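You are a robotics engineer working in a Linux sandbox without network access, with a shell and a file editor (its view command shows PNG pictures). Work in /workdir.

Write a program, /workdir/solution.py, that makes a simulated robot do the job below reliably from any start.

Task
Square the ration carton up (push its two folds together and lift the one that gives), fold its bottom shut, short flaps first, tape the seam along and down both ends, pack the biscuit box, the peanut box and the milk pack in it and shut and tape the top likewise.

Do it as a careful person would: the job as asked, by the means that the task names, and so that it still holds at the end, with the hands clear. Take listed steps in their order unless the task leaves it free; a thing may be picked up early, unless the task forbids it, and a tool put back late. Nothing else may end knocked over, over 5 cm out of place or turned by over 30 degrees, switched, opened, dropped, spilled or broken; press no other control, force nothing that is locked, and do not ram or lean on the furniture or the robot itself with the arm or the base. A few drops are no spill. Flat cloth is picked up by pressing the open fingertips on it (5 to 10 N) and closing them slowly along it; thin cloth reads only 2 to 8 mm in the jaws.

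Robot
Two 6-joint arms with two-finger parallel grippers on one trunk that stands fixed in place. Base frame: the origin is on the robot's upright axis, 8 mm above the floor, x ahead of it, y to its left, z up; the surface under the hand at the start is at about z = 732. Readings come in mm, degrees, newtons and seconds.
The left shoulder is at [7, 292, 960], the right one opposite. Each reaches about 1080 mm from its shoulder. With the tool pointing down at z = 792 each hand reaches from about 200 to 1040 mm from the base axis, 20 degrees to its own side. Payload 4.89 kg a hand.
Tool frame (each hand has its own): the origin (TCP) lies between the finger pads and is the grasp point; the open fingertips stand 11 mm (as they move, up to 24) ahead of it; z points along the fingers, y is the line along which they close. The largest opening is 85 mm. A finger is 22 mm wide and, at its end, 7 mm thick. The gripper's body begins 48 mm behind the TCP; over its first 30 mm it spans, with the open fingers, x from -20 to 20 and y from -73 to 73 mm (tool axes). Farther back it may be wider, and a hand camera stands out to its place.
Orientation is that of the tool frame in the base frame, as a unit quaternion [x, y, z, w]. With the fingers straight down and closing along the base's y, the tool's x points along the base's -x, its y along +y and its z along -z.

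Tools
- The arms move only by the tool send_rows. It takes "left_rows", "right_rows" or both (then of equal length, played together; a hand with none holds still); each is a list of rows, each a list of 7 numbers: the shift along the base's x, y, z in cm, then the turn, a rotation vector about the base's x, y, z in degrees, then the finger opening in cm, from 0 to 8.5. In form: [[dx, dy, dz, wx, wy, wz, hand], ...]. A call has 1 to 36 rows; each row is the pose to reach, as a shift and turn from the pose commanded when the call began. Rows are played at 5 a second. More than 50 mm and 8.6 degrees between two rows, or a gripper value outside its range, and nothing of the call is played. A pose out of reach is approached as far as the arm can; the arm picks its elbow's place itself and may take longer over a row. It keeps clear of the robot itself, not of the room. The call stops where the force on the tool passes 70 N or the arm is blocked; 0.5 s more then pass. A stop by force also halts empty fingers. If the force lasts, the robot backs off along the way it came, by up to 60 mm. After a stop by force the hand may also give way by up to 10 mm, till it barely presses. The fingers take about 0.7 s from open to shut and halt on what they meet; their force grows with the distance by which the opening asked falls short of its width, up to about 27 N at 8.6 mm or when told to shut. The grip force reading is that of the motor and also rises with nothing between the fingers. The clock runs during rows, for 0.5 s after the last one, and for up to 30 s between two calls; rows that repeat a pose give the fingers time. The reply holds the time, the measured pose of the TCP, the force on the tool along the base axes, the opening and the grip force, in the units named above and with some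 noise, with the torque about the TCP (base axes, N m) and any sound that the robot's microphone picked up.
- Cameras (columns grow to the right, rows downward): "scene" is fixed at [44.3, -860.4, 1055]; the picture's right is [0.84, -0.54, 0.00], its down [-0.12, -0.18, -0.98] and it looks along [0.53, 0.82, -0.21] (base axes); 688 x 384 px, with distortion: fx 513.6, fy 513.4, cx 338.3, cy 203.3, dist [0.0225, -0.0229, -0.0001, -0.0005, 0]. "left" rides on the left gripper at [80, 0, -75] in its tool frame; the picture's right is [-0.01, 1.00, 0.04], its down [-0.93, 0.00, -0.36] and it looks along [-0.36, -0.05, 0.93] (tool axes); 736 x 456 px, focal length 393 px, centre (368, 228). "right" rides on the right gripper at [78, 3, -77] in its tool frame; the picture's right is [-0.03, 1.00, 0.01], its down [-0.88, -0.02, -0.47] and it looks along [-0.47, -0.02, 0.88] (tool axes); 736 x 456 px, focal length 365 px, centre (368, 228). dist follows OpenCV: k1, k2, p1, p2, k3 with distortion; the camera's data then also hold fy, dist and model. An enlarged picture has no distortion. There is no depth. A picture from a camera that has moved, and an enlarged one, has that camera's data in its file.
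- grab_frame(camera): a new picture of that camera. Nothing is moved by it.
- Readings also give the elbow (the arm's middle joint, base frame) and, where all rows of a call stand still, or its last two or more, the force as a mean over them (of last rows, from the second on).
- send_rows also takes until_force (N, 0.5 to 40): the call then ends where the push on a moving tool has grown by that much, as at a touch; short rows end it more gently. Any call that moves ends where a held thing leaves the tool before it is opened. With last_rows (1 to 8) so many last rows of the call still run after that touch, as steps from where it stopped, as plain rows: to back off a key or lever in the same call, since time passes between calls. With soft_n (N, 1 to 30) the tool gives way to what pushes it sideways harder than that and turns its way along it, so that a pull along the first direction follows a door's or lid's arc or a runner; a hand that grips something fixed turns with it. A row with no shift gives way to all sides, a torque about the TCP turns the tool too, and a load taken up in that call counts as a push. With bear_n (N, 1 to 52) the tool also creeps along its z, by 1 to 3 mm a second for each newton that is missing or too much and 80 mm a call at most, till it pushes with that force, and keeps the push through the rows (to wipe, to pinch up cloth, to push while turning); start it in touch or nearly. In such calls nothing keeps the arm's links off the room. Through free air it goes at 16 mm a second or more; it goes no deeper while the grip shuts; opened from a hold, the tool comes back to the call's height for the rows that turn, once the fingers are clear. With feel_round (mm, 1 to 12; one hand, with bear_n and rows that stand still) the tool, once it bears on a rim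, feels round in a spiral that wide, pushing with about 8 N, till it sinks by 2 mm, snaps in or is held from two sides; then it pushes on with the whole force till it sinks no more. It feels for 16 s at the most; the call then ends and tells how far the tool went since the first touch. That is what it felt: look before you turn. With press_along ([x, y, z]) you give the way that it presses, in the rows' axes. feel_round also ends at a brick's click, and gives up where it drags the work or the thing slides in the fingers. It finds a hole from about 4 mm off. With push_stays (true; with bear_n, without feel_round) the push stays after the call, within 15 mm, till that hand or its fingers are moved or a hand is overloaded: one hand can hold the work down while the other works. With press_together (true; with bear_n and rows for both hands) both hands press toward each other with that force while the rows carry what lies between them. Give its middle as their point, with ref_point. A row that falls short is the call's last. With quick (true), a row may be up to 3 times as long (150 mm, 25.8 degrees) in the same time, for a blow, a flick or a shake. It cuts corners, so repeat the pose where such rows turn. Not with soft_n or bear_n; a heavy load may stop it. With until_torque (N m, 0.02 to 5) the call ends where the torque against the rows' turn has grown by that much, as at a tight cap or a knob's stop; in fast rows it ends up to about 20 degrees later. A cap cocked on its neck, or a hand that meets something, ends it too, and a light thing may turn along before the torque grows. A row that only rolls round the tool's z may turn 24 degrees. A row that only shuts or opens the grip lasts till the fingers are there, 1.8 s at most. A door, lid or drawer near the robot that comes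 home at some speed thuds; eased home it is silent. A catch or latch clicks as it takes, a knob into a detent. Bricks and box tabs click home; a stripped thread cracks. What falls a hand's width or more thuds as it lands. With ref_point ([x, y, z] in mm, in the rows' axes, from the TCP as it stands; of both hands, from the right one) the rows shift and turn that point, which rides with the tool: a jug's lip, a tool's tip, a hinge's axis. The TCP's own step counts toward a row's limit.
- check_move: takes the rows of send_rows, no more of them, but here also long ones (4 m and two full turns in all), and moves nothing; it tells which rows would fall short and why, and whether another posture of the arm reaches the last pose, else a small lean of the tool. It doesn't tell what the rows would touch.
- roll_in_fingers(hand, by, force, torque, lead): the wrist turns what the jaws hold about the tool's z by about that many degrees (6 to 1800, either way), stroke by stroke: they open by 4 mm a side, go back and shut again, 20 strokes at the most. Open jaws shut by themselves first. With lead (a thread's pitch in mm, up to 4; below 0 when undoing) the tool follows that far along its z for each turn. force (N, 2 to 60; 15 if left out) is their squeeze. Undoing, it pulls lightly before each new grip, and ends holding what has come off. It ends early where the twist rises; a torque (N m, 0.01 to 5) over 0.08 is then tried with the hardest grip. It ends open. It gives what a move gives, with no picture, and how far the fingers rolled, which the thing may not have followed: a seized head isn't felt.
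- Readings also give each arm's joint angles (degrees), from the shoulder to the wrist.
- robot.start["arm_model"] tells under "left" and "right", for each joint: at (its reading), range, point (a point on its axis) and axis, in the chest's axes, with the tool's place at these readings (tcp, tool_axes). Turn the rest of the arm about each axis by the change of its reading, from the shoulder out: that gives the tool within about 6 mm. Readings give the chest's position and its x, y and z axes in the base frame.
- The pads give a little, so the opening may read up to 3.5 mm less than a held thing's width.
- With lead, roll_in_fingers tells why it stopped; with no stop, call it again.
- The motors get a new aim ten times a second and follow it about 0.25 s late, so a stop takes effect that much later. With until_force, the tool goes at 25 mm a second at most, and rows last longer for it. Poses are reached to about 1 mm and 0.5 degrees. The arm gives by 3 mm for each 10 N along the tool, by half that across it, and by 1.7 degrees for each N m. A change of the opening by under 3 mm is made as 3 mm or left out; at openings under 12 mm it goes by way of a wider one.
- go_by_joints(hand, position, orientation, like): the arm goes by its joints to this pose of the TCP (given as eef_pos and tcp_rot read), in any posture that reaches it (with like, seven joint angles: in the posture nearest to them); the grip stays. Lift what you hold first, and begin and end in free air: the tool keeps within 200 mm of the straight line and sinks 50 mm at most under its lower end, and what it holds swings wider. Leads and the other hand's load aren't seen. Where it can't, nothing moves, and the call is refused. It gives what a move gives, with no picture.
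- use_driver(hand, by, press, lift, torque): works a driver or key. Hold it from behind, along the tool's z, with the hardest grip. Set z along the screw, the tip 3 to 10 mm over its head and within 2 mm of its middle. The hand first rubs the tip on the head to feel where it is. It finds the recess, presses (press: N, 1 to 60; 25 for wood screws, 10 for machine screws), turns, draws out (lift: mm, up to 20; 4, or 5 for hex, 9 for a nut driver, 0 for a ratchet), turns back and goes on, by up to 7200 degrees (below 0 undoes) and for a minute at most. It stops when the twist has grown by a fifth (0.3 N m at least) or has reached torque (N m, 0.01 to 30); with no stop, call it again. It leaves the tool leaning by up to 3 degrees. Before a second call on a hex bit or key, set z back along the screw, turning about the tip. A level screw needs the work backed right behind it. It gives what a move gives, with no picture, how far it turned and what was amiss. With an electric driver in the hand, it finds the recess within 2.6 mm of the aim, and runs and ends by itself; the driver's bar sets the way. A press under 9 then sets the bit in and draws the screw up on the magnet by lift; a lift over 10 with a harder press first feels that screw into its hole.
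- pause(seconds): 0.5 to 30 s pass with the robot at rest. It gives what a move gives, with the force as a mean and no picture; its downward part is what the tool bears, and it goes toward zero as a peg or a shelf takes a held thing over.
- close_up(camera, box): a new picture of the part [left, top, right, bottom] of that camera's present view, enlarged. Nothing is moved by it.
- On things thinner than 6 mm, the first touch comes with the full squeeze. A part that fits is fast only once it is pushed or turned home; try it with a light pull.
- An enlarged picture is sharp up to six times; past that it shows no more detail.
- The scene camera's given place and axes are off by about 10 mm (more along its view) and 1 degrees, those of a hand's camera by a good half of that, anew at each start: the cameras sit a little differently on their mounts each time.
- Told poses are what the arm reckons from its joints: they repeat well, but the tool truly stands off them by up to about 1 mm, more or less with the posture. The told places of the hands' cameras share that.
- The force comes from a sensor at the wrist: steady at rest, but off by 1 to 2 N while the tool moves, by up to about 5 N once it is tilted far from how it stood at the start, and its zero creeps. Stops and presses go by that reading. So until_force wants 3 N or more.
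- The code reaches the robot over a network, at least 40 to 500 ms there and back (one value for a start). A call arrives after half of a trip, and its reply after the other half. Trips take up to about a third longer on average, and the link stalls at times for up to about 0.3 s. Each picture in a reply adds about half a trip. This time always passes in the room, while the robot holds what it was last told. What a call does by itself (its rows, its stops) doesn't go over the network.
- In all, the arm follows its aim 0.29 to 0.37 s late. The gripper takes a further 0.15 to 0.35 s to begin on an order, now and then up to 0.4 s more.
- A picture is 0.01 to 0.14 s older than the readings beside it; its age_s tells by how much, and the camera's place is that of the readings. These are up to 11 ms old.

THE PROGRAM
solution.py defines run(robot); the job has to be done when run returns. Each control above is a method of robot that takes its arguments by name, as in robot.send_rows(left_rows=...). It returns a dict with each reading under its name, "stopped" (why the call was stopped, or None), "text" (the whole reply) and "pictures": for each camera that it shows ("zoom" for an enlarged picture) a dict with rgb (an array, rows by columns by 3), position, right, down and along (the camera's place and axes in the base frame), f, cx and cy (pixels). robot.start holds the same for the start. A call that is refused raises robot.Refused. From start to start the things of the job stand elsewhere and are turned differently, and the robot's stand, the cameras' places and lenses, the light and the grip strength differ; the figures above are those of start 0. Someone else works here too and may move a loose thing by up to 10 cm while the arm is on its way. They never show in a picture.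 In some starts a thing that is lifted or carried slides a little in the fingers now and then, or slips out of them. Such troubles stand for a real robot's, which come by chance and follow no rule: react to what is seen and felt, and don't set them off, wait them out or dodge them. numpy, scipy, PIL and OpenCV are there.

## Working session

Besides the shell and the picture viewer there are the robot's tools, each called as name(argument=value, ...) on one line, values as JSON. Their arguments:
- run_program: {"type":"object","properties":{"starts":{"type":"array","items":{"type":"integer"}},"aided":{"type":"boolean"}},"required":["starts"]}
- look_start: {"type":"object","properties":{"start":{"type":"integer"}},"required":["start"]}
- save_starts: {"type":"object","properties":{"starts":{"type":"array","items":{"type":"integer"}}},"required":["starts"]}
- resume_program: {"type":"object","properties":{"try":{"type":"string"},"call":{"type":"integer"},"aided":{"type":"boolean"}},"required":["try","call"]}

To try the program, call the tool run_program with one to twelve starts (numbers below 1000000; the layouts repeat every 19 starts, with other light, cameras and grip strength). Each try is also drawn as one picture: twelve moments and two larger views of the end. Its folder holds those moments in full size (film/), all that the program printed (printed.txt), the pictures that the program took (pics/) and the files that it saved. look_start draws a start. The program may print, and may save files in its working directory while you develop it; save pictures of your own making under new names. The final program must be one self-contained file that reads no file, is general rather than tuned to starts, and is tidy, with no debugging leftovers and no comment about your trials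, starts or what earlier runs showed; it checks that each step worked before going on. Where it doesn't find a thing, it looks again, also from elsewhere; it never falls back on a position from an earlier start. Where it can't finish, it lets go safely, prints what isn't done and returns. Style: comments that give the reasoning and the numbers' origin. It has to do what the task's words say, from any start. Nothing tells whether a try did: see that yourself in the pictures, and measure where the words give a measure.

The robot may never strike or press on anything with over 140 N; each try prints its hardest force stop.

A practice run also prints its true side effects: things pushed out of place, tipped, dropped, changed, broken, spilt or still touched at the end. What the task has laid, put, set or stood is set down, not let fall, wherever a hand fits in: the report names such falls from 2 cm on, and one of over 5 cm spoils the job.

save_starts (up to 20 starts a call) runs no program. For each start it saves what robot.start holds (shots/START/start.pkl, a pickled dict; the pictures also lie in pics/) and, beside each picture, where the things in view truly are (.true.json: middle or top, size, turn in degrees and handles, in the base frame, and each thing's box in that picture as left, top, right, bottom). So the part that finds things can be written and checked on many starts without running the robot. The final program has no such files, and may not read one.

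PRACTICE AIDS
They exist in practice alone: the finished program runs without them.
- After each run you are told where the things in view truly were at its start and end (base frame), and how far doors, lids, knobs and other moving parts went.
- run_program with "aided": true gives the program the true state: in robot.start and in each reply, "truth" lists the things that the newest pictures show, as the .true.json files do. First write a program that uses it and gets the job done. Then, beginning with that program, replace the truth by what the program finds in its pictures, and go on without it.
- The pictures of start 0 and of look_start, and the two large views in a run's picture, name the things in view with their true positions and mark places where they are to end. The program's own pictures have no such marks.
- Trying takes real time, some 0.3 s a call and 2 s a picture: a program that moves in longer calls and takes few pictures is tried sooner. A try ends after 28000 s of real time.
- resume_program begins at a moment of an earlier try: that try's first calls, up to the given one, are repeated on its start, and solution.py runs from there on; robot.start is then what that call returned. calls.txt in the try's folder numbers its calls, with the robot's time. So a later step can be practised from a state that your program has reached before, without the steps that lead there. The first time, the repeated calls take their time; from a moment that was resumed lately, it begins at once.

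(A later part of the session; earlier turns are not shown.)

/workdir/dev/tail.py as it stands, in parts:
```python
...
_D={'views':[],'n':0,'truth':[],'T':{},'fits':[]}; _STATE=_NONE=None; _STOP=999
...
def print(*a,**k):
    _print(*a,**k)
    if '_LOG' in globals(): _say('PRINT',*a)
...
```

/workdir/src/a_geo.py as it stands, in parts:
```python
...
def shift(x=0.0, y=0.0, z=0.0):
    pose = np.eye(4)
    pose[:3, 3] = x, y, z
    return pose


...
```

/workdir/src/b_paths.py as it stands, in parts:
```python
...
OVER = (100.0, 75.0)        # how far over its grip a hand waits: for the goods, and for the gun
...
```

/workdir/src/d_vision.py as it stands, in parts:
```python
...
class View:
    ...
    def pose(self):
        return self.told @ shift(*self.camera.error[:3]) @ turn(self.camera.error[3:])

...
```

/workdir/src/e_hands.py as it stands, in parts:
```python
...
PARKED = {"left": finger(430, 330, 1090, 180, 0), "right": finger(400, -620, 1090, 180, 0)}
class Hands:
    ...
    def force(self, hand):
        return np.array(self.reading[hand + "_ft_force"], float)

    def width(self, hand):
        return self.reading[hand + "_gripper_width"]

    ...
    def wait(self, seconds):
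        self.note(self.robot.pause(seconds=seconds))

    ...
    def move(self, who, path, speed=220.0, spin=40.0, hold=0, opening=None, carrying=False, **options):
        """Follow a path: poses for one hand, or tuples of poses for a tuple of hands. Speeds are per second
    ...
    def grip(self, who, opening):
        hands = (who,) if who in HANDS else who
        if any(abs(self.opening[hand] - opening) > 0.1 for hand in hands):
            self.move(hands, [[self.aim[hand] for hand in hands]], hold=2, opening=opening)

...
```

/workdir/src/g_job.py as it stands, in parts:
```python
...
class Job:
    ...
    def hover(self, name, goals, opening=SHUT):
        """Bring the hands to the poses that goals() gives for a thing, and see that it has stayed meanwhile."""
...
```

```bash
cd /workdir && for d in runs/03[3-8]* runs/04[35]*; do if [ -f $d/log.txt ]; then echo -n "$(basename $d): "; awk '/fit locate\/find_again\/plan|fit locate\/find_again\/pack/{match($0,/\[[^]]*\]/); s=substr($0,RSTART,RLENGTH)} /grip\/take\/pack/{match($0,/w [0-9. ]+.*/); printf "%s %s | ", s, substr($0,RSTART,RLENGTH)}' $d/log.txt; echo; fi; done | cut -c1-220; grep -n "^310\|^ *310" runs/045_start25/calls.txt | head; cat dev/tail.py | head -80
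```

```text
033_start0: 
034_start0: 
035_start0: 
036_start0: [120.5  48.3  42. ] w 45.6 64.8   | [89.2 52.7 35. ] w 50.9 68.8   | [39.7 31.4 93.3] w 29.5 48.0   | 
036_start13: 
036_start3: 
036_start9: 
037_start1: [114.9  46.2  39.4] w 62.2 44.0   | [84.  49.  35.5] w 65.1 42.2   | [83.8 49.3 34.5] w 65.1 48.8   | [37.8 30.5 95.3] w 47.4 28.1   | 
037_start12: 
037_start2: 
037_start4: [121.9  48.8  42. ] w 65.5 46.8   | [89.  52.6 36. ] w 69.1 51.6   | [38.5 29.1 96.8] w 44.9 29.2   | 
037_start5: 
037_start6: [116.9  46.7  41.7] w 42.9 62.7   | [86.3 50.3 35.4] w 47.5 66.4   | [38.3 30.5 89.2] w 27.9 46.9   | 
037_start7: [117.1  46.5  43.2] w 45.1 62.4   | [86.3 50.4 35.3] w 66.5 49.9   | 
037_start8: 
038_start11: [114.9  45.6  42.9] w 44.3 62.0   | [85.4 50.1 35.6] w 48.7 66.3   | [38.7 29.8 99.2] w 27.9 46.5   | 
038_start12: [120.9  49.1  44.9] w 46.8 64.7   | [89.2 52.  37.6] w 52.1 67.5   | [37.2 30.  99. ] w 35.3 53.2   | 
038_start14: 
038_start15: [106.3  41.8  40.8] w 40.0 58.4   | [78.2 46.  34.4] w 45.2 61.6   | [ 41.4  32.5 104.4] w 37.6 58.0   | 
038_start16: 
038_start17: [124.7  49.7  43. ] w 46.8 65.5   | [91.5 53.9 36.7] w 53.1 69.9   | [37.1 30.2 90.3] w 28.3 46.4   | 
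038_start18: 
038_start2: [111.5  44.3  38.1] w 42.2 60.8   | [81.1 48.1 32.3] w 41.0 65.0   | [80.9 47.3 31.7] w 46.7 63.1   | [39.9 32.7 91.7] w 38.0 55.9   | 
038_start3: 
038_start5: [125.1  50.2  43.5] w 46.4 66.9   | [92.1 54.4 38.3] w 52.8 70.5   | [39.8 33.9 97.1] w 31.5 50.0   | 
038_start7: [117.1  45.3  42.1] w 61.7 45.1   | [117.3  45.8  42.6] w 61.9 45.1   | [86.7 50.1 34.8] w 66.0 49.9   | [ 38.4  30.4 101.6] w 28.8 46.8   | 
038_start8: [108.7  43.8  39.1] w 60.5 42.0   | [80.1 47.4 33.9] w 63.3 46.5   | [ 40.   33.  103.4] w 31.1 49.3   | 
043_start11: [114.9  45.6  42.8] w 44.0 62.0   | 
045_start19: [119.7  47.7  42.1] w 45.6 64.0   | [88.2 52.4 37. ] w 50.8 68.8   | [38.7 31.4 93.3] w 28.1 46.8   | 
045_start20: [115.2  46.3  40.4] w 62.3 42.9   | [84.8 49.6 35.1] w 65.4 48.3   | [38.  30.5 95.6] w 27.7 46.7   | 
045_start22: [108.4  44.3  39.7] w 60.5 42.5   | [80.8 47.  33.5] w 63.6 46.9   | [37.8 30.1 93.3] w 27.9 46.0   | 
045_start23: [121.9  49.4  43.5] w 45.1 65.5   | [88.8 53.4 37.8] w 50.8 70.0   | [38.1 30.5 99. ] w 27.6 46.5   | 
045_start25: [116.1  46.5  42.7] w 41.7 62.7 crack  | [86.2 50.2 35.5] w 66.9 46.8   | [37.7 30.7 89.3] w 28.0 46.8   | 
045_start27: [109.6  44.3  38. ] w 60.4 40.9   | [80.6 47.4 32.5] w 63.3 40.5   | [80.3 47.1 32.4] w 46.4 63.6   | [ 41.4  33.6 102.1] w 50.0 31.2   | 
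045_start28: [108.1  43.4  38.6] w 42.0 60.1   | [79.3 47.  31.7] w 46.4 63.2   | [ 42.7  33.3 101.5] w 32.4 49.1   | 
045_start31: [121.5  49.2  43.4] w 47.2 65.7   | [90.3 52.8 36.5] w 52.1 69.3   | [36.9 29.8 97.7] w 34.6 52.5   | 
045_start32: [106.9  43.   39.2] w 59.2 41.2   | [78.6 46.6 33.6] w 45.6 62.8   | [ 37.1  30.9 102.4] w 47.5 29.2   | 
045_start37: [116.2  46.4  44.3] w 45.2 63.2   | [85.2 50.2 37.2] w 50.0 66.5   | [38.3 29.6 99.7] w 46.4 29.6   | 
310:310 604.8 s send_rows


# ---- dev only: record views, trace calls, save the state at each stage
import pickle as _pk, time as _time, traceback as _tb, inspect as _ins, io as _io, base64 as _b64
_D={'views':[],'n':0,'truth':[],'T':{},'fits':[]}; _STATE=_NONE=None; _STOP=999
def _P(p): return '(%.1f %.1f %.1f %.1f)'%(*p[:3,3],yaw_of(p))
def _wrap(owner,name,after):
    old=owner[name] if isinstance(owner,dict) else getattr(owner,name)
    def new(*a,**k):
        r=old(*a,**k); after(r,*a,**k); return r
    if isinstance(owner,dict): owner[name]=new
    else: setattr(owner,name,new)
def _tag():
    return '/'.join([f.function for f in _ins.stack(0) if f.function not in('new','_tag','_view','_note','look','look_round','look_with_both','view','run','_run','<module>','note','move','<lambda>','<listcomp>','go','hover_both','_fit','_run_code','_run_module_as_main')][:3]).replace('travel/travel','T')
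def _angles(T):
    T={t['name'].replace('ration carton ',''):t for t in T}; g=lambda n:'%d'%T[n]['now'] if n in T and 'now' in T[n] else '-'; c=T.get('ration carton')
    return 'W'+g('right wall')+' B '+' '.join(g(x+' bottom flap') for x in('left','right','front','back'))+' T '+' '.join(g(x+' top flap') for x in('left','right','front','back'))+(' C%s y%s t%s'%([int(x) for x in c['centre']],c['yaw'],c['tilt']) if c else '')+(' M%s'%((np.array(T['left wall']['centre'])+T['right wall']['centre'])/2) if 'left wall' in T and 'right wall' in T else '')
def _note(r,s,reply):
    _D['n']+=1
    if reply.get('truth') and reply.get('pictures'):
        _D['truth'].append((_D['n'],reply['truth'])); a=_angles(reply['truth'])
        for t in reply['truth']:
            if 'carton' not in t['name'] and t['centre'][2]<900:
                c=(np.array(t['centre']),t.get('yaw'),t.get('tilt')); o=_D['T'].get(t['name'],c); _D['T'][t['name']]=c
                if norm(o[0]-c[0])>12: _LOG.write('%d = MOVED %s %s -> %s\n'%(_D['n'],t['name'],o,c))
        if a!=_D.get('a') and a.count('-')<14: _LOG.write('%d = %s\n'%(_D['n'],a)); _D['a']=a
    x=[l for l in reply['text'].split('\n') if l.startswith('stopped') or 'out of reach' in l or 'would meet' in l]
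    if 'left_eef_pos' not in reply and not reply.get('pictures') and ('hand would' in reply['text'] or _D['n']<8): _say('CHECK',_tag(),reply['text'][:150].replace('\n',' | '))
    if 'left_eef_pos' in reply:
        F=lambda h:'(%.1f %.1f %.1f)'%tuple(s.force(h))
        _LOG.write('%d t%.0f %s L%s R%s w %.1f %.1f %s %s\n'%(_D['n'],reply['clock'],_tag(),F('left'),F('right'),s.width('left'),s.width('right'),reply.get('heard',''),[l.replace('the force on the tool changed by as much as was asked','touch').split('; the commanded')[0][:200] for l in x] or ''))
def _view(v,s,hand): v.n=_D['n']; _D['views'].append(dict(n=_D['n'],hand=hand,tag=_tag(),balls=np.vstack([s.balls(h) for h in HANDS]),poses={h:s.pose(h) for h in HANDS},known=dict(_D['job'].scene.pose)))
def _say(*a): _LOG.write('%d # %s\n'%(_D['n'],' '.join(map(str,a))))
def _fit(r,views,shape,pose,*a,**k):
    if 'find' in _tag().split('/') or 'genexpr' in _tag(): return
    _say('fit',_tag(),_P(r[0]),np.round(r[1],1),'%.2f'%r[2],'from',_P(pose) if np.ndim(pose) else '')
    _D['fits'].append(dict(n=_D['n'],tag=_tag(),views=[v.n for v in views],solids=[(c,apply(r[0],q)) for c,q in shape.solids(*r[1])],pose=r[0],sizes=r[1],support=r[2],start=pose))
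_wrap(Hands,'note',_note); _wrap(Hands,'view',_view); _wrap(globals(),'settle',_fit); _wrap(globals(),'find',_fit)
_wrap(globals(),'spot',lambda r,*a,**k:_say('spot',_tag(),_P(r[0]),'%.2f'%r[1]))
_wrap(Job,'way',lambda r,s,n:_say('way',n,r,'%.0f'%s.steps[n].best(s.carton,s.scene.obstacles('carton'))[0]))
_wrap(globals(),'plan_erecting',lambda r,*a:_say('plan A %.0f'%r[0],_P(r[1])))
_wrap(globals(),'plan_work',lambda r,*a:_say('plan B %.0f'%r[0],_P(r[1]),r[3]))
_wrap(globals(),'plan_packing',lambda r,*a:'best' in _tag() or _say('plan pick %.0f'%r[0],r[1]))
_wrap(globals(),'plan_filling',lambda r,*a:_say('plan C %.0f'%r[0],_P(r[1][-1]) if r[1] else 'stay'))
_wrap(Scene,'looks_bare',lambda r,*a:_say('tape bare',r))
_wrap(Job,'run_tape',lambda r,*a:_say('tape heard',r))
_wrap(Scene,'still_there',lambda r,s,n,h:_say('still',n,_tag(),'%.2f'%r))
_print=print
def print(*a,**k):
    _print(*a,**k)
    if '_LOG' in globals(): _say('PRINT',*a)
_wrap(Scene,'set_table',lambda r,s,h:_say('table %.1f'%h))
_wrap(globals(),'fit_held_gun',lambda r,v,t,g:_say('held gun',np.round(apply(g@inv(r[0]),[ROLLER])-ROLLER,1),'%.2f'%r[1]))
_wrap(globals(),'gun_raising',lambda r,*a:_say('raising',8*(len(r)-2)))
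_cs=carton_shape
def carton_shape(*a):
    s=_cs(*a); s.args=a; return s
_oe=on_end_shape
def on_end_shape(*a):
    s=_oe(*a); s.args=a; return s
def _named(): return {**globals(),**{n+'+'*k:f for n in GOODS for k,f in enumerate(FACES[n])}}
class _Save(_pk.Pickler):
    def persistent_id(s,o):
        if o is _D['job'].hands.robot: return ('robot',)
        if o is not None and o is _D['job'].scene.calibration: return ('name','_NONE')
        if isinstance(o,Shape) and hasattr(o,'args'): return ('shape',tuple(map(float,o.args)))
        if isinstance(o,(type,Shape)):
            for k,v in _named().items():
                if v is o and k!='Rotation': return ('name',k)
class _Load(_pk.Unpickler):
    def persistent_load(s,p): return s.robot if p[0]=='robot' else (carton_shape if len(p[1])>1 else on_end_shape)(*p[1]) if p[0]=='shape' else _named()[p[1]]
def _steps(job):
    job.steps={**closing_steps(),**(erecting_steps(job.order) if job.order else {}),**(taping_steps(job.slant) if job.slant is not None else {})}
_stages=Job.stages; _init=Job.__init__
def _new_init(job,robot):
    _init(job,robot); _D['job']=job; _D['first']=0
    if _STATE:
        u=_Load(_io.BytesIO(_b64.b64decode(_STATE))); u.robot=robot; _D['first'],_D['n'],d=u.load()
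        for k in('hands','scene'): d[k].__dict__={**getattr(job,k).__dict__,**d[k].__dict__}
        job.__dict__.update(d); _steps(job); job.hands.reading={**job.hands.reading,**robot.start}
```

```bash
cd /workdir; cat src/c_plan.py
```

```text
# ---------------------------------------------------------------------------------- the planner

ENOUGH = 35.0               # more room than this is no better


def footprint(length, width, z, count=12):
    """An outline with enough points inside it that none of the goods fits between them."""
    return np.vstack([outline(part * length, part * width, z, int(count * part ** 2) + 1) for part in (1, 0.7, 0.4, 0.1)])


CARTON_FOOT = footprint(2 * END, 2 * SIDE, 16)


def tool_with(opening, load=None, balls=None):
    """A hand's balls, with those of a load whose pose in the tool's frame is given."""
    if load is None:
        return hand_balls(opening)
    return np.vstack([hand_balls(opening), np.c_[apply(load, balls[:, :3]), balls[:, 3]]])


class Step:
    """The ways to do one step, the preferred values of each option first. path(*option) gives a few
    key postures."""

    def __init__(self, path, choices, tools):
        self.options = list(itertools.product(*choices))
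        self.cost = np.array([sum(ranks) for ranks in itertools.product(*(range(len(c)) for c in choices))])
        self.paths = np.array([path(*option) for option in self.options])
        self.tools = tools

    def best(self, frame, blocks):
        """The room that the best way leaves with the work at that frame, and that way. Every tight gap
        counts against a way, so that one which all ways share does not hide the others."""
        poses = frame @ self.paths
        found = gaps({hand: poses[:, :, k] for k, hand in enumerate(self.tools)}, self.tools, blocks, frame[2, 3])
        least = np.minimum(found.reshape(-1, *poses.shape[:2]).min(2), ENOUGH)
        pick = np.argmax(least.min(0) + np.minimum(least - 10, 0).sum(0) - self.cost)
        return least[:, pick].min(), self.options[pick]


def both(opening):
    return {hand: hand_balls(opening) for hand in HANDS}


def erecting_steps(order):
    """order is 1 where the fold that gives lies at the right hand, else -1."""
    def squaring(aside):
        return shift(y=aside) @ np.array([fold_grip(-9), opened_to(50), opened_to(90), opened_to(135), *off_folds()])[:, ::order]

    def standing_up(lean, tilt):
        return np.concatenate(quarter_turn(END, TUBE_PROFILE, -1, lean, tilt))[[1, 3, 7, 12, -2, -1], ::order]

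    return {"square": Step(squaring, [(0, 15, -15, 30, -30)], both(SHUT)),
            "stand": Step(standing_up, [(0, 10, -10, 20, -20), (35, 45)], both(SQUEEZE_OPENING))}


def turning_step(quarters, ways):
    def over(*option):
        return np.concatenate([np.concatenate(turn_over_parts(k, *option))[[0, 1, 4, 7, 10, 12, -2, -1]] for k in quarters])

    return Step(over, [ways, (0, 12, -12, 24, -24, 36, -36), (33, 45)], both(SQUEEZE_OPENING))


def closing_steps():
    rims = (RIM_INVERTED, RIM_UPRIGHT)

    def short(*option):
        return [shift(z=air) @ np.array(short_flaps_at(rim, angle, *option))
                for rim in rims for angle, air in ((-15, 40), (90, 0), (130, 0))]

    def long(tilt):
        return [long_flaps_at(RIM_INVERTED, -20, tilt), long_flaps_at(RIM_INVERTED, 90, tilt),
                long_flaps_at(RIM_UPRIGHT, -75, tilt), long_flaps_at(RIM_UPRIGHT, 90, tilt)]

    return {"over": turning_step((0, 1), (1, -1)),
            "short": Step(short, [(0, 1), (15, 28, 2, -10), (15, 28, 2, -10)], both(SHUT)),
            "long": Step(long, [(24, 34)], both(SHUT)),
            "spread": Step(lambda tilt: [spread_at(-25, tilt), spread_at(90, tilt)], [(12, 20, 28)], both(SHUT))}


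def taping_steps(slant):
    grip = gun_grip(slant)
    tools = {"left": hand_balls(OPEN), "right": tool_with(HANDLE_SIZE[1], inv(grip), GUN_BALLS)}

    def first(along, azimuth, tilt, elevation):
        return [[straddle(rim, along, azimuth, tilt), gun @ grip] for rim in (RIM_INVERTED, RIM_UPRIGHT)
                for gun in tape_start(rim, elevation)[2:] + [gun_at(HANDOVER, top_of(rim) + 12, elevation)]]

    def second(along, tilt, elevation):
        return [[steady(rim, along, tilt), gun @ grip] for rim in (RIM_INVERTED, RIM_UPRIGHT)
                for gun in (gun_at(AT_WALL, rim, elevation), gun_at(AT_WALL, rim - TAB, elevation), tape_end(rim)[0])]

    return {"tape end": Step(second, [(-40, -10), (35, 20, 45), (38, 41, BLADE_CLEAR)], tools),
            "tape start": Step(first, [(80, 55), (0, -20, -35), (28, 18, 36), (86, 81, 91)], tools)}


class Slide:
    """The way to slide a thing with that rim over the table: straight, or round a corner."""
    DETOURS = np.array(list(itertools.product((0, -20, 20, -45, 45), (0, -20, 20, -45, 45), (0.5, 0.15))))

    def __init__(self, start, rim, period):
        self.start, self.rim, self.period = start, rim, period

    def best(self, frame, blocks):
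        """As for a step; the way is a list of poses. Gliding past a thing takes a quarter of the room
        that working beside it does, and it need not keep farther off than it begins."""
        first = np.array([*self.start[:2, 3], yaw_of(self.start)])
        change = np.array([*(frame - self.start)[:2, 3], wrap(yaw_of(frame) - first[2], self.period)])
        if abs(change).max() < 1:
            return ENOUGH, []
        vias = first + self.DETOURS[:, 2:] * change + self.DETOURS * (1, 1, 0)
        ways = np.hstack([np.linspace(first, vias, 6, axis=1), np.linspace(vias, first + change, 8, axis=1)[:, 1:]])
        x, y, yaw = np.moveaxis(ways[..., None], 2, 0)
        flat = x + 1j * y + np.exp(1j * np.radians(yaw)) * (self.rim @ (1, 1j, 0))
        points = np.stack([flat.real, flat.imag, 0 * flat.real + frame[2, 3] + self.rim[:, 2]], -1)
        apart = np.array([block.distance(points).min(2) for block in blocks])
        room = np.minimum(4 * np.maximum(apart, apart - apart[..., :1] + 4)[..., 1:].min((0, 2)), ENOUGH)
        pick = np.argmax(room - norm(self.DETOURS[:, :2], axis=1) / 15)
        return room[pick], [place(x, y, frame[2, 3], yaw) for x, y, yaw in (first, vias[pick], first + change)]


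class Bench:
    """What is known of the table: its height, and that it reaches under all that was found on it."""

    def __init__(self, height, points):
        self.height = height
        self.sides = ConvexHull(np.asarray(points)[:, :2]).equations

    def room(self, points):
        """Enough where all the points are on the table, and fast less where they may hang over."""
        return ENOUGH - 3 * max(0, (points[:, :2] @ self.sides[:, :2].T + self.sides[:, 2]).max())


def room_among(blocks, points):
    return min(block.distance(points).min() for block in blocks)


def choose(candidates, steps, blocks):
    """Of (frame, cost, room for the carton) pick the one whose tightest step has the most room for its cost.
    Returns that room, the frame and the way to do each step."""
    best, worth, names = (-np.inf, None, None), -np.inf, list(steps)
    for frame, cost, room in sorted(candidates, key=lambda c: c[1] - c[2]):
        ways = {}
        for name in list(names):
            if room - cost <= worth:
                break
            spare, ways[name] = steps[name].best(frame, blocks)
            room = min(room, spare)
            if room - cost <= worth and name != "slide":    # this step will likely rule out the next one too
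                names.insert(0, names.pop(names.index(name)))
        if room - cost > worth:
            best, worth = (room, frame, ways), room - cost
    return best


def plan_erecting(bench, flat, order, blocks):
    """Where to square the carton and stand it up: where it lies, or after a short drag."""
    middle, rim = flat @ FLAT_MIDDLE, apply(FLAT_MIDDLE, footprint(*FLAT_SIZE, count=20))
    candidates = [(flat, 0, ENOUGH)]
    for dx, dy, off in itertools.product(range(-100, 201, 20), range(-120, 121, 20), range(-30, 31, 10)):
        there = place(middle[0, 3] + dx, middle[1, 3] + dy, bench.height, off - 90 * order) @ inv(FLAT_MIDDLE)
        # The flaps may hang over the table's edge; the wall that the carton will rest on may not.
        room = min(bench.room(apply(there, np.vstack([outline(LENGTH, 2 * SIDE), (LENGTH / 2 + WIDTH, 0, 0)]))),
                   4 * room_among(blocks, apply(there, rim)))
        if room > 10:
            candidates.append((there, 6 + np.hypot(dx, dy) / 50 + abs(wrap(yaw_of(there) - yaw_of(flat))) / 30, room))
    return choose(candidates, {**erecting_steps(order), "slide": Slide(flat, rim, 360)}, blocks)


def gun_lift(gun, slant):
    """The right hand's poses over the lying gun's handle and on it."""
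    grip = gun @ gun_grip(slant)
    return [shift(z=OVER[1]) @ grip, grip]


def gun_raising(gun, grip, blocks):
    """The right hand's path that stands the gun on its nose, as steeply as there is room for. Held level
    in the air, the heavy roll would twist the handle between the pads."""
    path = np.array([gun @ NOSE @ shift(z=angle / 8) @ turn(Y, angle) @ inv(NOSE) @ grip for angle in range(0, 81, 8)])
    room = np.minimum(*clearance({"right": [path, shift(z=40) @ path]}, {"right": hand_balls(HANDLE_SIZE[1])}, blocks, gun[2, 3]))
    count = max(1, np.argmin(np.append(room >= min(room[0], 12), False)))
    return [*path[:count], shift(z=40) @ path[count - 1]]


def plan_fetching(gun, lie, home, blocks):
    """For a gun that has fallen: the right hand's grip on it once it hangs, and the paths that hoist it and lay it at home."""
    def best(path, frame, *choices):
        room, way = Step(lambda *option: np.array(path(*option))[:, None], choices, {"right": hand_balls(50)}).best(frame, blocks)
        return room, frame @ np.array(path(*way))

    plans = []
    for roll in (0, 180):
        rooms, paths = zip(best(lambda *way: gun_hoisting(lie, roll, *way), gun, (0, 15, -15, 30, -30, 45, -45), (150, 75, 0, -60)),
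                           best(lambda slant: gun_laying(roll, slant), home, (30, 15, 45, 0)))
        plans.append((min(rooms) + sum(rooms) / 10, butt_grip(90, roll), *paths))
    return max(plans, key=lambda plan: plan[0])[1:]


def plan_work(bench, carton, gun, blocks):
    """One place and turn of the carton at which it can be shut, taped and turned over, and
    the slant of the grip on the gun. A steep slant gives the pads the longest hold on the handle."""
    rim, candidates = CARTON_FOOT, []
    for x, y, yaw in itertools.product(range(360, 841, 24), range(-360, 61, 24), range(160, 261, 10)):
        there = place(x, y, bench.height, yaw)
        room = bench.room(apply(there, rim))
        if room > 0:            # its flaps swing out as it turns over
            room = min(room, room_among(blocks, apply(there, np.vstack([footprint(2 * SPAN, 2 * SIDE, 16), outline(340, 2 * SIDE, 150)]))))
        if room > 0:
            candidates.append((there, norm(there[:3, 3] - carton[:3, 3]) / 80, room))
    steps, best = {**closing_steps(), "slide": Slide(carton, rim, 180)}, (-np.inf, None, None, None)
    for slant in (45, 30, 15, 0):
        reach = 10 + clearance({"right": gun_lift(gun, slant)}, {"right": hand_balls(50)}, [], bench.height).min()
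        if reach > best[0] and best[0] < 10:
            room, frame, ways = choose(candidates, {**taping_steps(slant), **steps}, blocks)
            if min(room, reach) > best[0] + 2:
                best = (min(room, reach), frame, ways, slant)
    return best


def plan_drag(route, blocks):
    """The two hands' grip, in the flat's frame, for sliding it along a route."""
    moves = inv(route[0]) @ np.array(route)
    step = Step(lambda *option: moves[:, None] @ drag_grip(*option), [(0, 25, -25, 180, 155, 205, 50, -50), (25, 35)], both(SHUT))
    return drag_grip(*step.best(route[0], blocks)[1])


def best_hand(path, choices, opening, frame, blocks):
    """Which hand does a step alone, the other one being parked: the room, the hand and the way."""
    results = []
    for hand in HANDS:
        step = Step(lambda *option: np.array(path(*option))[:, None], choices, {hand: hand_balls(opening)})
        room, way = step.best(frame, blocks)
        results.append((room, hand, way))
    return max(results, key=lambda result: result[0] + 5 * (result[1] == "left"))


def plan_pinch(route, rim, blocks):
    """The hand and its grip on a flap for sliding the standing carton along a route. At the top, only
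    the short flaps stay upright."""
    moves = inv(route[0]) @ np.array([pose for pose, in refine([[pose] for pose in route[:1] + route], 60, 20)])
    flaps = (90, 270, 0, 180) if rim == RIM_INVERTED else (0, 180)
    _, hand, way = best_hand(lambda *option: moves @ flap_pinch(rim, *option), [flaps, (90, -90), (0, 25, -25)],
                             40, route[0], blocks)
    return hand, flap_pinch(rim, *way)


def plan_packing(thing, end, carton, blocks):
    """For one of the goods: the room, the hand, its grip in the thing's frame and its pose in the carton."""
    def in_carton(azimuth, pitch, offset, side):
        return goods_slot(end, side - azimuth) @ goods_grip(thing.size, azimuth, pitch, offset)

    def path(*option):
        taking, placing = inv(carton) @ thing.pose @ goods_grip(thing.size, *option[:3]), in_carton(*option)
        return [taking, shift(z=60) @ taking, shift(z=130) @ taking, shift(z=OVER_SLOT) @ placing]

    choices = [(0, 180), (14,), (8,)] if thing.size[2] < 60 else [(0, 180, 90, 270), (0, 15, 28), (0,)]
    room, hand, way = best_hand(path, choices + [(90, -90)], np.median(thing.size) + 8, carton, blocks)
    return room, hand, goods_grip(thing.size, *way[:3]), in_carton(*way)


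def opened_carton(frame):
    """The upright carton's body, its spread long flaps and its upright short ones."""
    return [Block(frame, (2 * END, 2 * SIDE, RIM_UPRIGHT + FLAP - SHORT_DROP)),
            Block(frame @ shift(z=RIM_UPRIGHT + 10), (LENGTH, 2 * SIDE + 112, 40))]


class Picking:
    """The step of packing one of the goods from beside the opened carton."""

    def __init__(self, thing, end):
        self.thing, self.end = thing, end

    def best(self, frame, blocks):
        # Its neighbours are as near wherever the carton stands, so only the leaflet counts here.
        tall = [block for block in blocks if block.size[2] > 60 and block is not self.thing]
        return 12 + plan_packing(self.thing, self.end, frame, tall + opened_carton(frame))[0], None


def plan_filling(bench, carton, goods, blocks):
    """The room and the route, if any is needed, to where the gripper can get at all the goods, each given with its slot."""
    candidates = [(carton, 0, ENOUGH)]
    for dx, dy, yaw in itertools.product(range(-120, 81, 40), range(-160, 161, 40), (0, -30, 30)):
        there = shift(dx, dy) @ carton @ turn(Z, yaw)
        candidates.append((there, 12 + np.hypot(dx, dy) / 20 + abs(yaw) / 10, bench.room(apply(there, CARTON_FOOT))))
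    steps = {"slide": Slide(carton, CARTON_FOOT, 360), "spread": closing_steps()["spread"],
             **{end: Picking(thing, end) for thing, end in goods}}
    room, _, ways = choose(candidates, steps, blocks)
    return room, ways["slide"]


def plan_nudge(bench, box, end, carton, blocks):
    """Where to drag a box that lies too near to something for the fingers: the hand, its pose on the box and the route."""
    def packing(frame, others):
        return 12 + plan_packing(Block(frame, box.size), end, carton, others)[0], None

    rim, candidates = footprint(*box.size[:2], 16), []
    for far, azimuth in itertools.product((25, 50, 80, 120), range(0, 360, 30)):
        there = box.pose @ shift(far * cosd(azimuth), far * sind(azimuth))
        candidates.append((there, far / 10, bench.room(apply(there, rim))))
    route = choose(candidates, {"slide": Slide(box.pose, rim, 360), "pack": types.SimpleNamespace(best=packing)}, blocks)[2]["slide"]
    moves = inv(box.pose) @ np.array([shift(z=OVER[0]) @ box.pose, *route])
    _, hand, way = best_hand(lambda *option: moves @ box_drag(box.size, *option), [range(0, 360, 45), (0, 25, 45, -25)],
                             SHUT, box.pose, blocks)
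    return hand, box_drag(box.size, *way), route
```

```bash
cd /workdir && cat src/b_paths.py; sed -n 80,140p dev/tail.py; cat dev/mk.sh; cat dev/x_drop.py
```

```text
# ------------------------------------------------------------------------------------ the paths
# Each path is a list of (left pose, right pose) in the frame of the flat or of the standing carton.

def finger(x, y, z, azimuth, tilt, opening=SHUT, edge=-PAD):
    """The pose with one edge of the fingertips at a point. The camera faces that azimuth and the wrist
    leans toward it, so edge -PAD leads in a push and edge +PAD is the lowest."""
    return place(x, y, z, azimuth) @ turn(Y, tilt) @ turn(X, 180) @ shift(-edge, 0, -tip_ahead(opening))


def mirrored(pose):
    """The right hand's pose, and the left one's opposite it."""
    return [turn(Z, 180) @ pose, pose]


def drag_grip(axis, tilt):
    """Two fingertips on the flat, far enough apart to turn it against the table's friction."""
    return FLAT_MIDDLE @ turn(Z, axis) @ np.array(mirrored(finger(100, 0, 2 * BOARD, 0, tilt, edge=PAD)))


def fold_grip(push, height=0.0):
    """The fingers' edges at the flat's two folds. Flat faces would clamp both layers and lock it; an
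    edge low on the fold that stays and one high on the fold that gives make it buckle open."""
    return [finger(-LENGTH / 2 + push, 0, 3 + height, 180, 6), finger(LENGTH / 2 + WIDTH - push, 0, 9 + height, 0, 15)]


def opened_to(angle):
    """The fingers in both folds with the short walls at that angle. The push that starts the opening
    fades out; past square the lower fold rises too, so that the hands stay apart."""
    push = np.interp(angle, (5, 10, 20, 30, 50, 90), (9, 7, 4, 2, 0, -1))
    low_tilt, high_tilt = np.interp(angle, (55, 88), (6, 27)), np.interp(angle, (45, 85), (15, 30))
    rock = max(np.degrees((2 * PAD * sind(low_tilt) - 2.3) / LENGTH), angle - 88)
    pivot = np.array([LENGTH / 2, 0, 3.3])
    low = pivot + LENGTH * (Z * sind(rock) - X * cosd(rock))
    high = pivot + WIDTH * (X * cosd(angle - rock) + Z * sind(angle - rock))
    inward = push * (high - low) / norm(high - low)
    return [finger(*(low + inward), 180, low_tilt), finger(*(high - inward), 0, high_tilt)]


def off_folds():
    """Straight out of the folds: back along the arc the fingers would drag the carton with them."""
    return [[finger(-118, 0, 12, 180, 27), finger(125, 0, 150, 0, 30)],
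            [finger(-135, 0, 30, 180, 30), finger(150, 0, 155, 0, 30)],
            [finger(-140, 0, 130, 180, 30), finger(150, 0, 190, 0, 30)]]


SQUEEZE_OPENING = 70.0      # four fingertips that far apart carry the carton's weight without twisting


def quarter_turn(half, profile, way, lean, tilt):
    """Squeeze two opposite walls, half from the middle along x, and roll the carton by 90 degrees about x
    in that way (1 or -1). profile holds its corners (y, z) round the walls' middle; lean shifts the
    wrists' sweep. Returns the parts: approach, squeeze, carry and set down, let go."""
    def hands(angle, gap, air):
        height = max(-(y * sind(way * angle) + z * cosd(way * angle)) for y, z in profile) + air
        frame = shift(z=height) @ turn(X, way * (angle - 45) + lean)
        return [frame @ pose for pose in mirrored(finger(half + gap, 0, 0, 0, tilt, SQUEEZE_OPENING))]

    grip = -4                                           # the arms' give makes about 12 N of this
    return ([hands(0, 25, 70), hands(0, 22, 0)], [hands(0, grip, 0)],
            [hands(angle, grip, 14) for angle in range(0, 91, 10)] + [hands(90, grip, air) for air in (9, 4, 0.5)],
            [hands(90, 6, 0.5), hands(90, 22, 3), hands(90, 30, 70)])


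TUBE_PROFILE = list(itertools.product((-SPAN, SPAN), (-SIDE, SIDE)))


def turn_over_parts(second, way, lean, tilt):
    """One of the two quarter turns, end over end and held by the long walls, that bring the top up."""
    lying = itertools.product((way * SPAN, -way * HEIGHT / 2), (-END, END))
    inverted = itertools.product((-END, END), (-SPAN, HEIGHT / 2))
    return [turn(Z, 90) @ np.array(part) for part in quarter_turn(SIDE, list(lying if second else inverted), way, lean, tilt)]


def flap_pinch(rim, azimuth, roll, tilt):
    """One hand's grip on the upright flap at that azimuth."""
    out = (SIDE if azimuth % 180 else END) - BOARD / 2
    return turn(Z, azimuth) @ finger(out, 0, rim + FLAP - 30, roll, tilt, edge=0)


def on_flap(wall, crease, angle, tilt):
    """A finger pushing the flap at +x inward to that angle from upright. On a flap that leans outward
    it follows the free edge; after that it bears 55 mm from the crease, for a light push."""
    radius, hinge = 55, wall - BOARD / 2
    if angle < 0:
        return finger(hinge + 2 - FLAP * sind(angle), 0, crease + FLAP * cosd(angle) + radius - FLAP, 0, tilt)
    edge = -PAD
    if angle + tilt > 90:       # now the finger's other edge bears; it slides outward to keep clear of the wall
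        edge, radius = PAD, np.interp(angle, (100, 145), (radius - 2 * PAD, 48))
    return finger(hinge - radius * sind(angle) + BOARD / 2 * cosd(angle), 0,
                  crease + radius * cosd(angle) + BOARD / 2 * sind(angle), 0, min(tilt, 166 - angle), edge=edge)


def short_flaps_at(rim, angle, swap, left_tilt, right_tilt):
    return [turn(Z, azimuth + 180 * swap) @ on_flap(END, rim - SHORT_DROP, angle, tilt)
            for azimuth, tilt in ((180, left_tilt), (0, right_tilt))]


def long_flaps_at(rim, angle, tilt):
    return mirrored(turn(Z, 90) @ on_flap(SIDE, rim, angle, tilt))


def spread_at(angle, tilt):
    """Both long top flaps pushed outward from inside."""
    radius = 58
    return mirrored(finger(0, SIDE - BOARD / 2 + radius * sind(angle) - BOARD / 2 * cosd(angle),
                           RIM_UPRIGHT + radius * cosd(angle) + BOARD / 2 * sind(angle), 90, tilt, edge=PAD))


def goods_grip(size, azimuth, pitch, offset):
    """The tool's pose in the frame of a box or pack. The wrist pitches away from the camera, so that
    camera and plug block both fit between the carton's long walls; a tall pack is taken a little deeper."""
    return turn(Z, azimuth) @ shift(offset, 0, size[2] - (8 if size[2] > 60 else -1)) @ turn(Y, -pitch) @ turn(X, 180)


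OVER = (100.0, 75.0)        # how far over its grip a hand waits: for the goods, and for the gun
OVER_SLOT = 195.0           # that far over its slot a thing clears the upright flaps


def box_drag(size, azimuth, tilt):
    """The fingertips on the middle of a box's top."""
    return finger(0, 0, size[2], azimuth, tilt, edge=PAD * np.sign(tilt))


def goods_slot(end, azimuth):
    """Where a thing is let go in the carton: in the middle (end 0), or crosswise at an end (1 or -1). The
    knuckles keep the tool 70 mm from an end wall, so there it leans inward and the box is set down on an edge."""
    lean = 13 * end
    return shift(55 * end, 0, BOARD + abs(end) * (SHORT_DROP + 5)) @ turn(Y, -lean) @ turn(Z, azimuth)


def top_of(rim):
    """Height of the shut long flaps' outer face."""
    return rim + 2.5


def straddle(rim, along, azimuth, tilt, depth=0.0):
    """The open left hand with one finger on each long flap."""
    return finger(along, 0, top_of(rim) - depth, azimuth, tilt, OPEN, PAD)


def steady(rim, along, tilt, depth=0.0):
    """The open left hand on its own flap, beside the tape, to hold the carton against the roller."""
    return finger(along, -50, top_of(rim) - depth, -90, tilt, OPEN, PAD)


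def gun_grip(slant):
    """The tool's pose in the gun's frame: across the handle, the wrist slanted toward the butt. The grip
    is as near to the heavy roll as the fingers, and the camera behind the butt, allow."""
    return shift(np.interp(slant, (30, 45), (-48, -61)), HANDLE[1, 3], ROLLER[2]) @ turn(Y, 180 - slant) @ shift(z=-12)


def butt_grip(slant, roll):
    """Likewise, but so near to the butt that the gun can swing through between the fingers. A slant
    of over 90 degrees comes from the plate's side."""
    return shift(-116, HANDLE[1, 3], ROLLER[2]) @ turn(Y, 180 - slant) @ shift(z=-5) @ turn(Z, roll)


def gun_hoisting(lie, roll, slant, ahead):
    """From over the butt of a gun that lies in that way, down to it and up until the gun hangs from the upright hand."""
    return [shift(part * ahead, 0, height) @ lie @ butt_grip(90 + lie[2, 2] * ((1 - part) * slant - 90), roll)
            for part, height in ((0, OVER[1]), (0, 0), (0.15, 120), (0.5, 240), (1, 310))]


def gun_laying(roll, slant):
    """Stand the hanging gun on its nose and lower the butt to just over the table, which pivots the gun
    between the pads. Any steeper at the outset, the nose would jam."""
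    path = [NOSE @ turn(Y, elevation) @ inv(NOSE) @ butt_grip(angle, roll) for elevation, angle in np.linspace((62, 90), (4, slant), 9)]
    return [shift(z=50) @ path[0], *path]


def gun_at(along, height, elevation):
    """The upright gun with its roller's axis over the seam. It runs toward +x and its handle rises
    from there by the elevation."""
    return shift(along, 0, height) @ turn(Y, 180 - elevation) @ turn(X, -90) @ shift(*np.negative(ROLLER))


TAB = 56.0                  # how far down each end wall the roller goes; the leaflet shows about half way
AT_WALL = END + ROLLER_RADIUS
BLADE_CLEAR, CUT = 44.0, 53.0   # elevations: the blade just clears the last wall, and it bites
HANDOVER = -20.0            # where the roller waits, with enough tape down to hold both flaps
ON_SEAM, ON_END = 8.0, 7.0  # the tape sticks from about 4 N on, and a moving sensor is off by up to 2 N


def gun_on(end, height, elevation, force):
    """Where to send the gun for its roller to bear on the far (-1) or the near (1) end wall. The roller is on
    a long lever: it gives by 2 mm a newton across the gun and by 0.25 along it. From about 6 N on the
    fingers yield too, which takes up any error in the wall's place."""
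    normal, axis = np.array([end, 0]), np.array([cosd(elevation), sind(elevation)])
    give = force * (2 * normal - 1.75 * (normal @ axis) * axis)
    return gun_at(*((end * AT_WALL, height) - give), elevation)


def tape_start(rim, elevation):
    """The gun's way from over the seam to the foot of the strip."""
    top = top_of(rim)
    return [gun_at(HANDOVER - 10, top + 70, elevation), gun_at(HANDOVER - 10, top + 24, elevation),
            gun_at(-AT_WALL - 14, top + 28, elevation), gun_at(-AT_WALL - 14, top - TAB, elevation)]


def tape_end(rim):
    """The gun's way off the carton after the cut."""
    top = top_of(rim)
    return [gun_at(AT_WALL + 16, top - TAB + 4, CUT), gun_at(AT_WALL + 16, top + 20, 62), gun_at(AT_WALL, top + 70, 75)]


        job.__dict__.update(d); _steps(job); job.hands.reading={**job.hands.reading,**robot.start}
def _new_stages(job):
    def wrapped(k,name,f):
        def new():
            if _D['n']>950: raise KeyboardInterrupt
            if _D.get('k')==k: return f()
            _D['k']=k
            job.hands.reading={a:b for a,b in job.hands.reading.items() if a not in('pictures','truth','arm_model','text')}
            _Save(open('state%02d.pkl'%k,'wb')).dump((k,_D['n'],{a:b for a,b in job.__dict__.items() if a!='steps'}))
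            _say('STAGE',k,name)
            if k>=_STOP: raise KeyboardInterrupt
            f()
        return name,new
    return [wrapped(k,*s) for k,s in enumerate(_stages(job))][_D['first']:]
Job.__init__=_new_init; Job.stages=_new_stages
_run=run
def run(robot):
    global _LOG
    _LOG=open('log.txt','w',buffering=1); t=_time.time()
    try: _run(robot)
    except KeyboardInterrupt: pass
    except Exception: _tb.print_exc()
    job=_D.pop('job'); h,s=job.hands,job.scene
    _D.update(casts={k:c.casts for k,c in h.cameras.items()},error={k:c.error for k,c in h.cameras.items()},pose=s.pose,sizes=s.sizes)
    _pk.dump(_D,open('views.pkl','wb')); print('real',round(_time.time()-t))
#!/bin/bash
# mk.sh [stop]              -> solution.py with the dev tail (stops before that stage)
# mk.sh resume RUN STAGE [stop] -> the same, beginning from a saved state; prints the call number
# mk.sh final               -> the plain program
cd /workdir; cat src/*.py > solution.py
if [ "$1" != final ]; then
  cat dev/tail.py >> solution.py
  if [ "$1" = resume ]; then
    echo "_STATE='$(base64 -w0 runs/$2/state$(printf %02d $3).pkl)'" >> solution.py; grep "STAGE $3 " runs/$2/log.txt; shift 3
  fi
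  [ -n "$1" ] && echo "_STOP=$1" >> solution.py
  [ -n "$2" ] && cat "$2" >> solution.py
fi
python3 -c "exec(open('solution.py').read())"

# dev: let each of the goods fall once, at a given share of its travel
_tr=Scene.travel
def _travel(s,goals,*a,**k):
    job=_D['job']; h=s.hands
    if job.held and job.held[0] in _DROP:
        name,hand,_=job.held; part,tilt=_DROP.pop(name)
        if part==1: _tr(s,goals,*a,**k)
        else:
            p=blend(h.aim[hand],goals[hand],part); p[2,3]=max(p[2,3],h.aim[hand][2,3]); h.move(hand,[p@turn(Y,-tilt)@turn(X,tilt/2)])
        w=h.opening[hand]; h.load[hand]=NOTHING; h.grip(hand,w+25); h.grip(hand,w)
        raise Trouble('dev: dropped '+name)
    return _tr(s,goals,*a,**k)
Scene.travel=_travel
```

```bash
cd /workdir && cat > dev/x_grip.py <<'EOF'

# dev: grip a box with growing squeezes
def _take(self,name,hand,grip,width,margin,squeeze):
    hands,scene=self.hands,self.scene
    self.hover(name, lambda: {**PARKED, hand: shift(z=OVER[0]) @ scene.pose[name] @ grip}, width + margin)
    hands.move(hand, [scene.pose[name] @ grip], speed=25, hold=2, until_force=5)
    print([ (t['name'],t.get('size')) for t in _D['truth'][-1][1] if t['name']==name])
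    for sq in (-1,0,1,2,3,4,5,6,7,8):
        hands.grip(hand,width-sq)
        a=(hands.width(hand),hands.reading[hand+'_gripper_force'],hands.heard[:]); hands.heard=[]
        hands.wait(1)
        print(name,'est %.1f sq %d'%(width,sq),a,hands.width(hand),hands.reading[hand+'_gripper_force'],hands.heard,hands.force(hand))
        if sq==2: print(hands.reading['text'])
        hands.grip(hand,width+margin)
    raise KeyboardInterrupt
Job.take=_take
EOF
dev/mk.sh resume 045_start25 11 12 dev/x_grip.py
```

```text
296 # STAGE 11 pack the biscuit box
```

resume_program(try="045_start25", call=296, aided=true)

```text
start 25: the program ran to its end; ended at 664 s after 43 calls; force stops 0; side effects: wj biscuits broken; the hand isn't clear of wj biscuits; picture: runs/046_start25/film.png
truly, at the start (base frame, mm): ration carton middle [741.0, -181.0, 737.0], turned -106.0 degrees; biscuit box middle [849.0, 151.0, 756.0], turned -143.0 degrees; ration carton inside top [694.0, -167.0, 809.0], turned -106.0 degrees; peanut box middle [710.0, 21.0, 752.0], turned -140.0 degrees; milk pack middle [733.0, 185.0, 779.0], turned 35.0 degrees; ration carton back bottom flap middle [614.0, -289.0, 746.0], turned to 0.0 degrees (shut 90.0, open 0.0); ration carton right bottom flap middle [608.0, -324.0, 739.0], turned to -0.0 degrees (shut 90.0, open 0.0); ration carton back wall middle [702.0, -315.0, 746.0], turned to 178.0 degrees (shut 90.0, open 0.0); ration carton front bottom flap middle [653.0, -155.0, 737.0], turned to 0.0 degrees (shut 90.0, open 0.0); ration carton left bottom flap middle [667.0, -123.0, 743.0], turned to 0.0 degrees (shut 90.0, open 0.0); ration carton left wall middle [751.0, -147.0, 743.0], turned to 2.0 degrees (shut 90.0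, open 0.0); ration carton back top flap middle [789.0, -341.0, 746.0], turned to 0.0 degrees (shut 90.0, open 0.0); ration carton front top flap middle [829.0, -207.0, 737.0], turned to 0.0 degrees (shut 90.0, open 0.0); ration carton left top flap middle [835.0, -172.0, 743.0], turned to 0.0 degrees (shut 90.0, open 0.0)
truly, at the end (base frame, mm): ration carton middle [741.0, -289.0, 793.0], turned -173.0 degrees; biscuit box middle [849.0, 151.0, 756.0], turned -143.0 degrees; peanut box middle [710.0, 21.0, 752.0], turned -140.0 degrees; milk pack middle [733.0, 185.0, 779.0], turned 35.0 degrees; ration carton back top flap middle [715.0, -119.0, 870.0], turned to -51.6 degrees (shut 90.0, open 0.0); ration carton back wall middle [718.0, -147.0, 793.0], turned to 92.7 degrees (shut 90.0, open 0.0); ration carton left wall middle [836.0, -205.0, 793.0], turned to 87.3 degrees (shut 90.0, open 0.0); ration carton back bottom flap middle [722.0, -183.0, 737.0], turned to 90.2 degrees (shut 90.0, open 0.0); ration carton left bottom flap middle [801.0, -211.0, 741.0], turned to 89.9 degrees (shut 90.0, open 0.0); ration carton left top flap middle [836.0, -205.0, 880.0], turned to 0.0 degrees (shut 90.0, open 0.0); ration carton right wall middle [624.0, -231.0, 793.0], turned to 87.3 degrees (shut 90.0, open 0.0); leaflet middle [1087.0, -219.0, 868.0], turned -82.0 degrees; ration carton right top flap middle [624.0, -231.0, 880.0], turned to 0.0 degrees (shut 90.0, open 0.0)
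truly, parts that move: ration carton back bottom flap turns from 90 (shut) to 0 (open) degrees: 0 at the start, -0.3 to 90.3 on the way, 90.2 at the end; ration carton right bottom flap turns from 90 (shut) to 0 (open) degrees: -0 at the start, -0 to 145.5 on the way, 89.9 at the end; ration carton back wall turns from 90 (shut) to 0 (open) degrees: 178 at the start, 45.3 to 178 on the way, 92.7 at the end; ration carton front bottom flap turns from 90 (shut) to 0 (open) degrees: 0 at the start, -0.1 to 90.4 on the way, 90.2 at the end; ration carton left bottom flap turns from 90 (shut) to 0 (open) degrees: 0 at the start, 0 to 146.9 on the way, 89.9 at the end; ration carton left wall turns from 90 (shut) to 0 (open) degrees: 2 at the start, 2 to 134.7 on the way, 87.3 at the end; ration carton back top flap turns from 90 (shut) to 0 (open) degrees: 0 at the start, -88.1 to 1.1 on the way, -51.6 at the end; ration carton front top flap turns from 90 (shut) to 0 (open) degrees: 0 at the start, -88 to 0.5 on the way, -51.5 at the end
[('biscuit box', [117.0, 47.0, 41.0])]
biscuit box est 46.5 sq -1 (47.9, 0.1, ['snap']) 47.9 0.0 [] [ 0.2 -1.2  1.5]
biscuit box est 46.5 sq 0 (47.3, 0.0, []) 47.3 0.0 [] [ 0.  -0.9  0.9]
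biscuit box est 46.5 sq 1 (46.5, 1.3, []) 46.5 1.8 [] [ 0.2 -0.8  1.2]
biscuit box est 46.5 sq 2 (45.9, 4.1, []) 45.9 4.6 [] [ 0.4 -0.8  1.4]
clock: 623.4
left_eef_pos: [843.0, 145.3, 779.4]
left_tcp_rot: [-0.315, 0.941, -0.038, -0.116]
left_ft_force: [0.4, -0.8, 1.4]
left_mean force: [0.26, -0.97, 1.51]
left_ft_torque: [0.11, 0.03, -0.03]
left_gripper_width: 45.9
left_gripper_force: 4.6
left_joint angles: [7.2, 63.6, 0.0, 43.7, 97.1, 80.4, 43.3]
left_elbow: [437.0, 365.0, 1149.0]
right_eef_pos: [389.0, -620.0, 1114.2]
right_tcp_rot: [0.002, 1.0, 0.001, 0.002]
right_ft_force: [0.3, 0.4, -0.2]
right_mean force: [0.22, 0.38, -0.09]
right_ft_torque: [-0.06, 0.05, 0.0]
right_gripper_width: 62.7
right_gripper_force: 0.0
right_joint angles: [-51.8, -18.0, 0.0, 109.2, 91.2, 89.8, -51.6]
right_elbow: [-16.1, -312.0, 1364.0]
chest position: [0.1, 0.1, 959.9]
chest axes: [[1.0, 0.0, 0.0], [0.0, 1.0, 0.0], [0.0, 0.0, 1.0]]
hardest press of base, trunk or arm so far: 70 N
stops so far: 1
biscuit box est 46.5 sq 3 (45.6, 8.5, []) 45.6 8.8 [] [ 0.1 -1.   2.2]
biscuit box est 46.5 sq 4 (44.8, 10.6, []) 44.8 10.9 [] [-0.5 -0.7  4.8]
biscuit box est 46.5 sq 5 (44.5, 12.6, []) 44.5 12.6 [] [ 0.3 -1.   1.9]
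biscuit box est 46.5 sq 6 (42.8, 13.1, []) 42.8 13.3 [] [-0.1 -0.9  3.9]
biscuit box est 46.5 sq 7 (42.8, 14.1, []) 42.8 13.9 [] [ 0.  -1.2  3.3]
biscuit box est 46.5 sq 8 (41.2, 13.3, ['crack']) 41.2 13.3 [] [-0.5 -1.   1.6]
real 62
```

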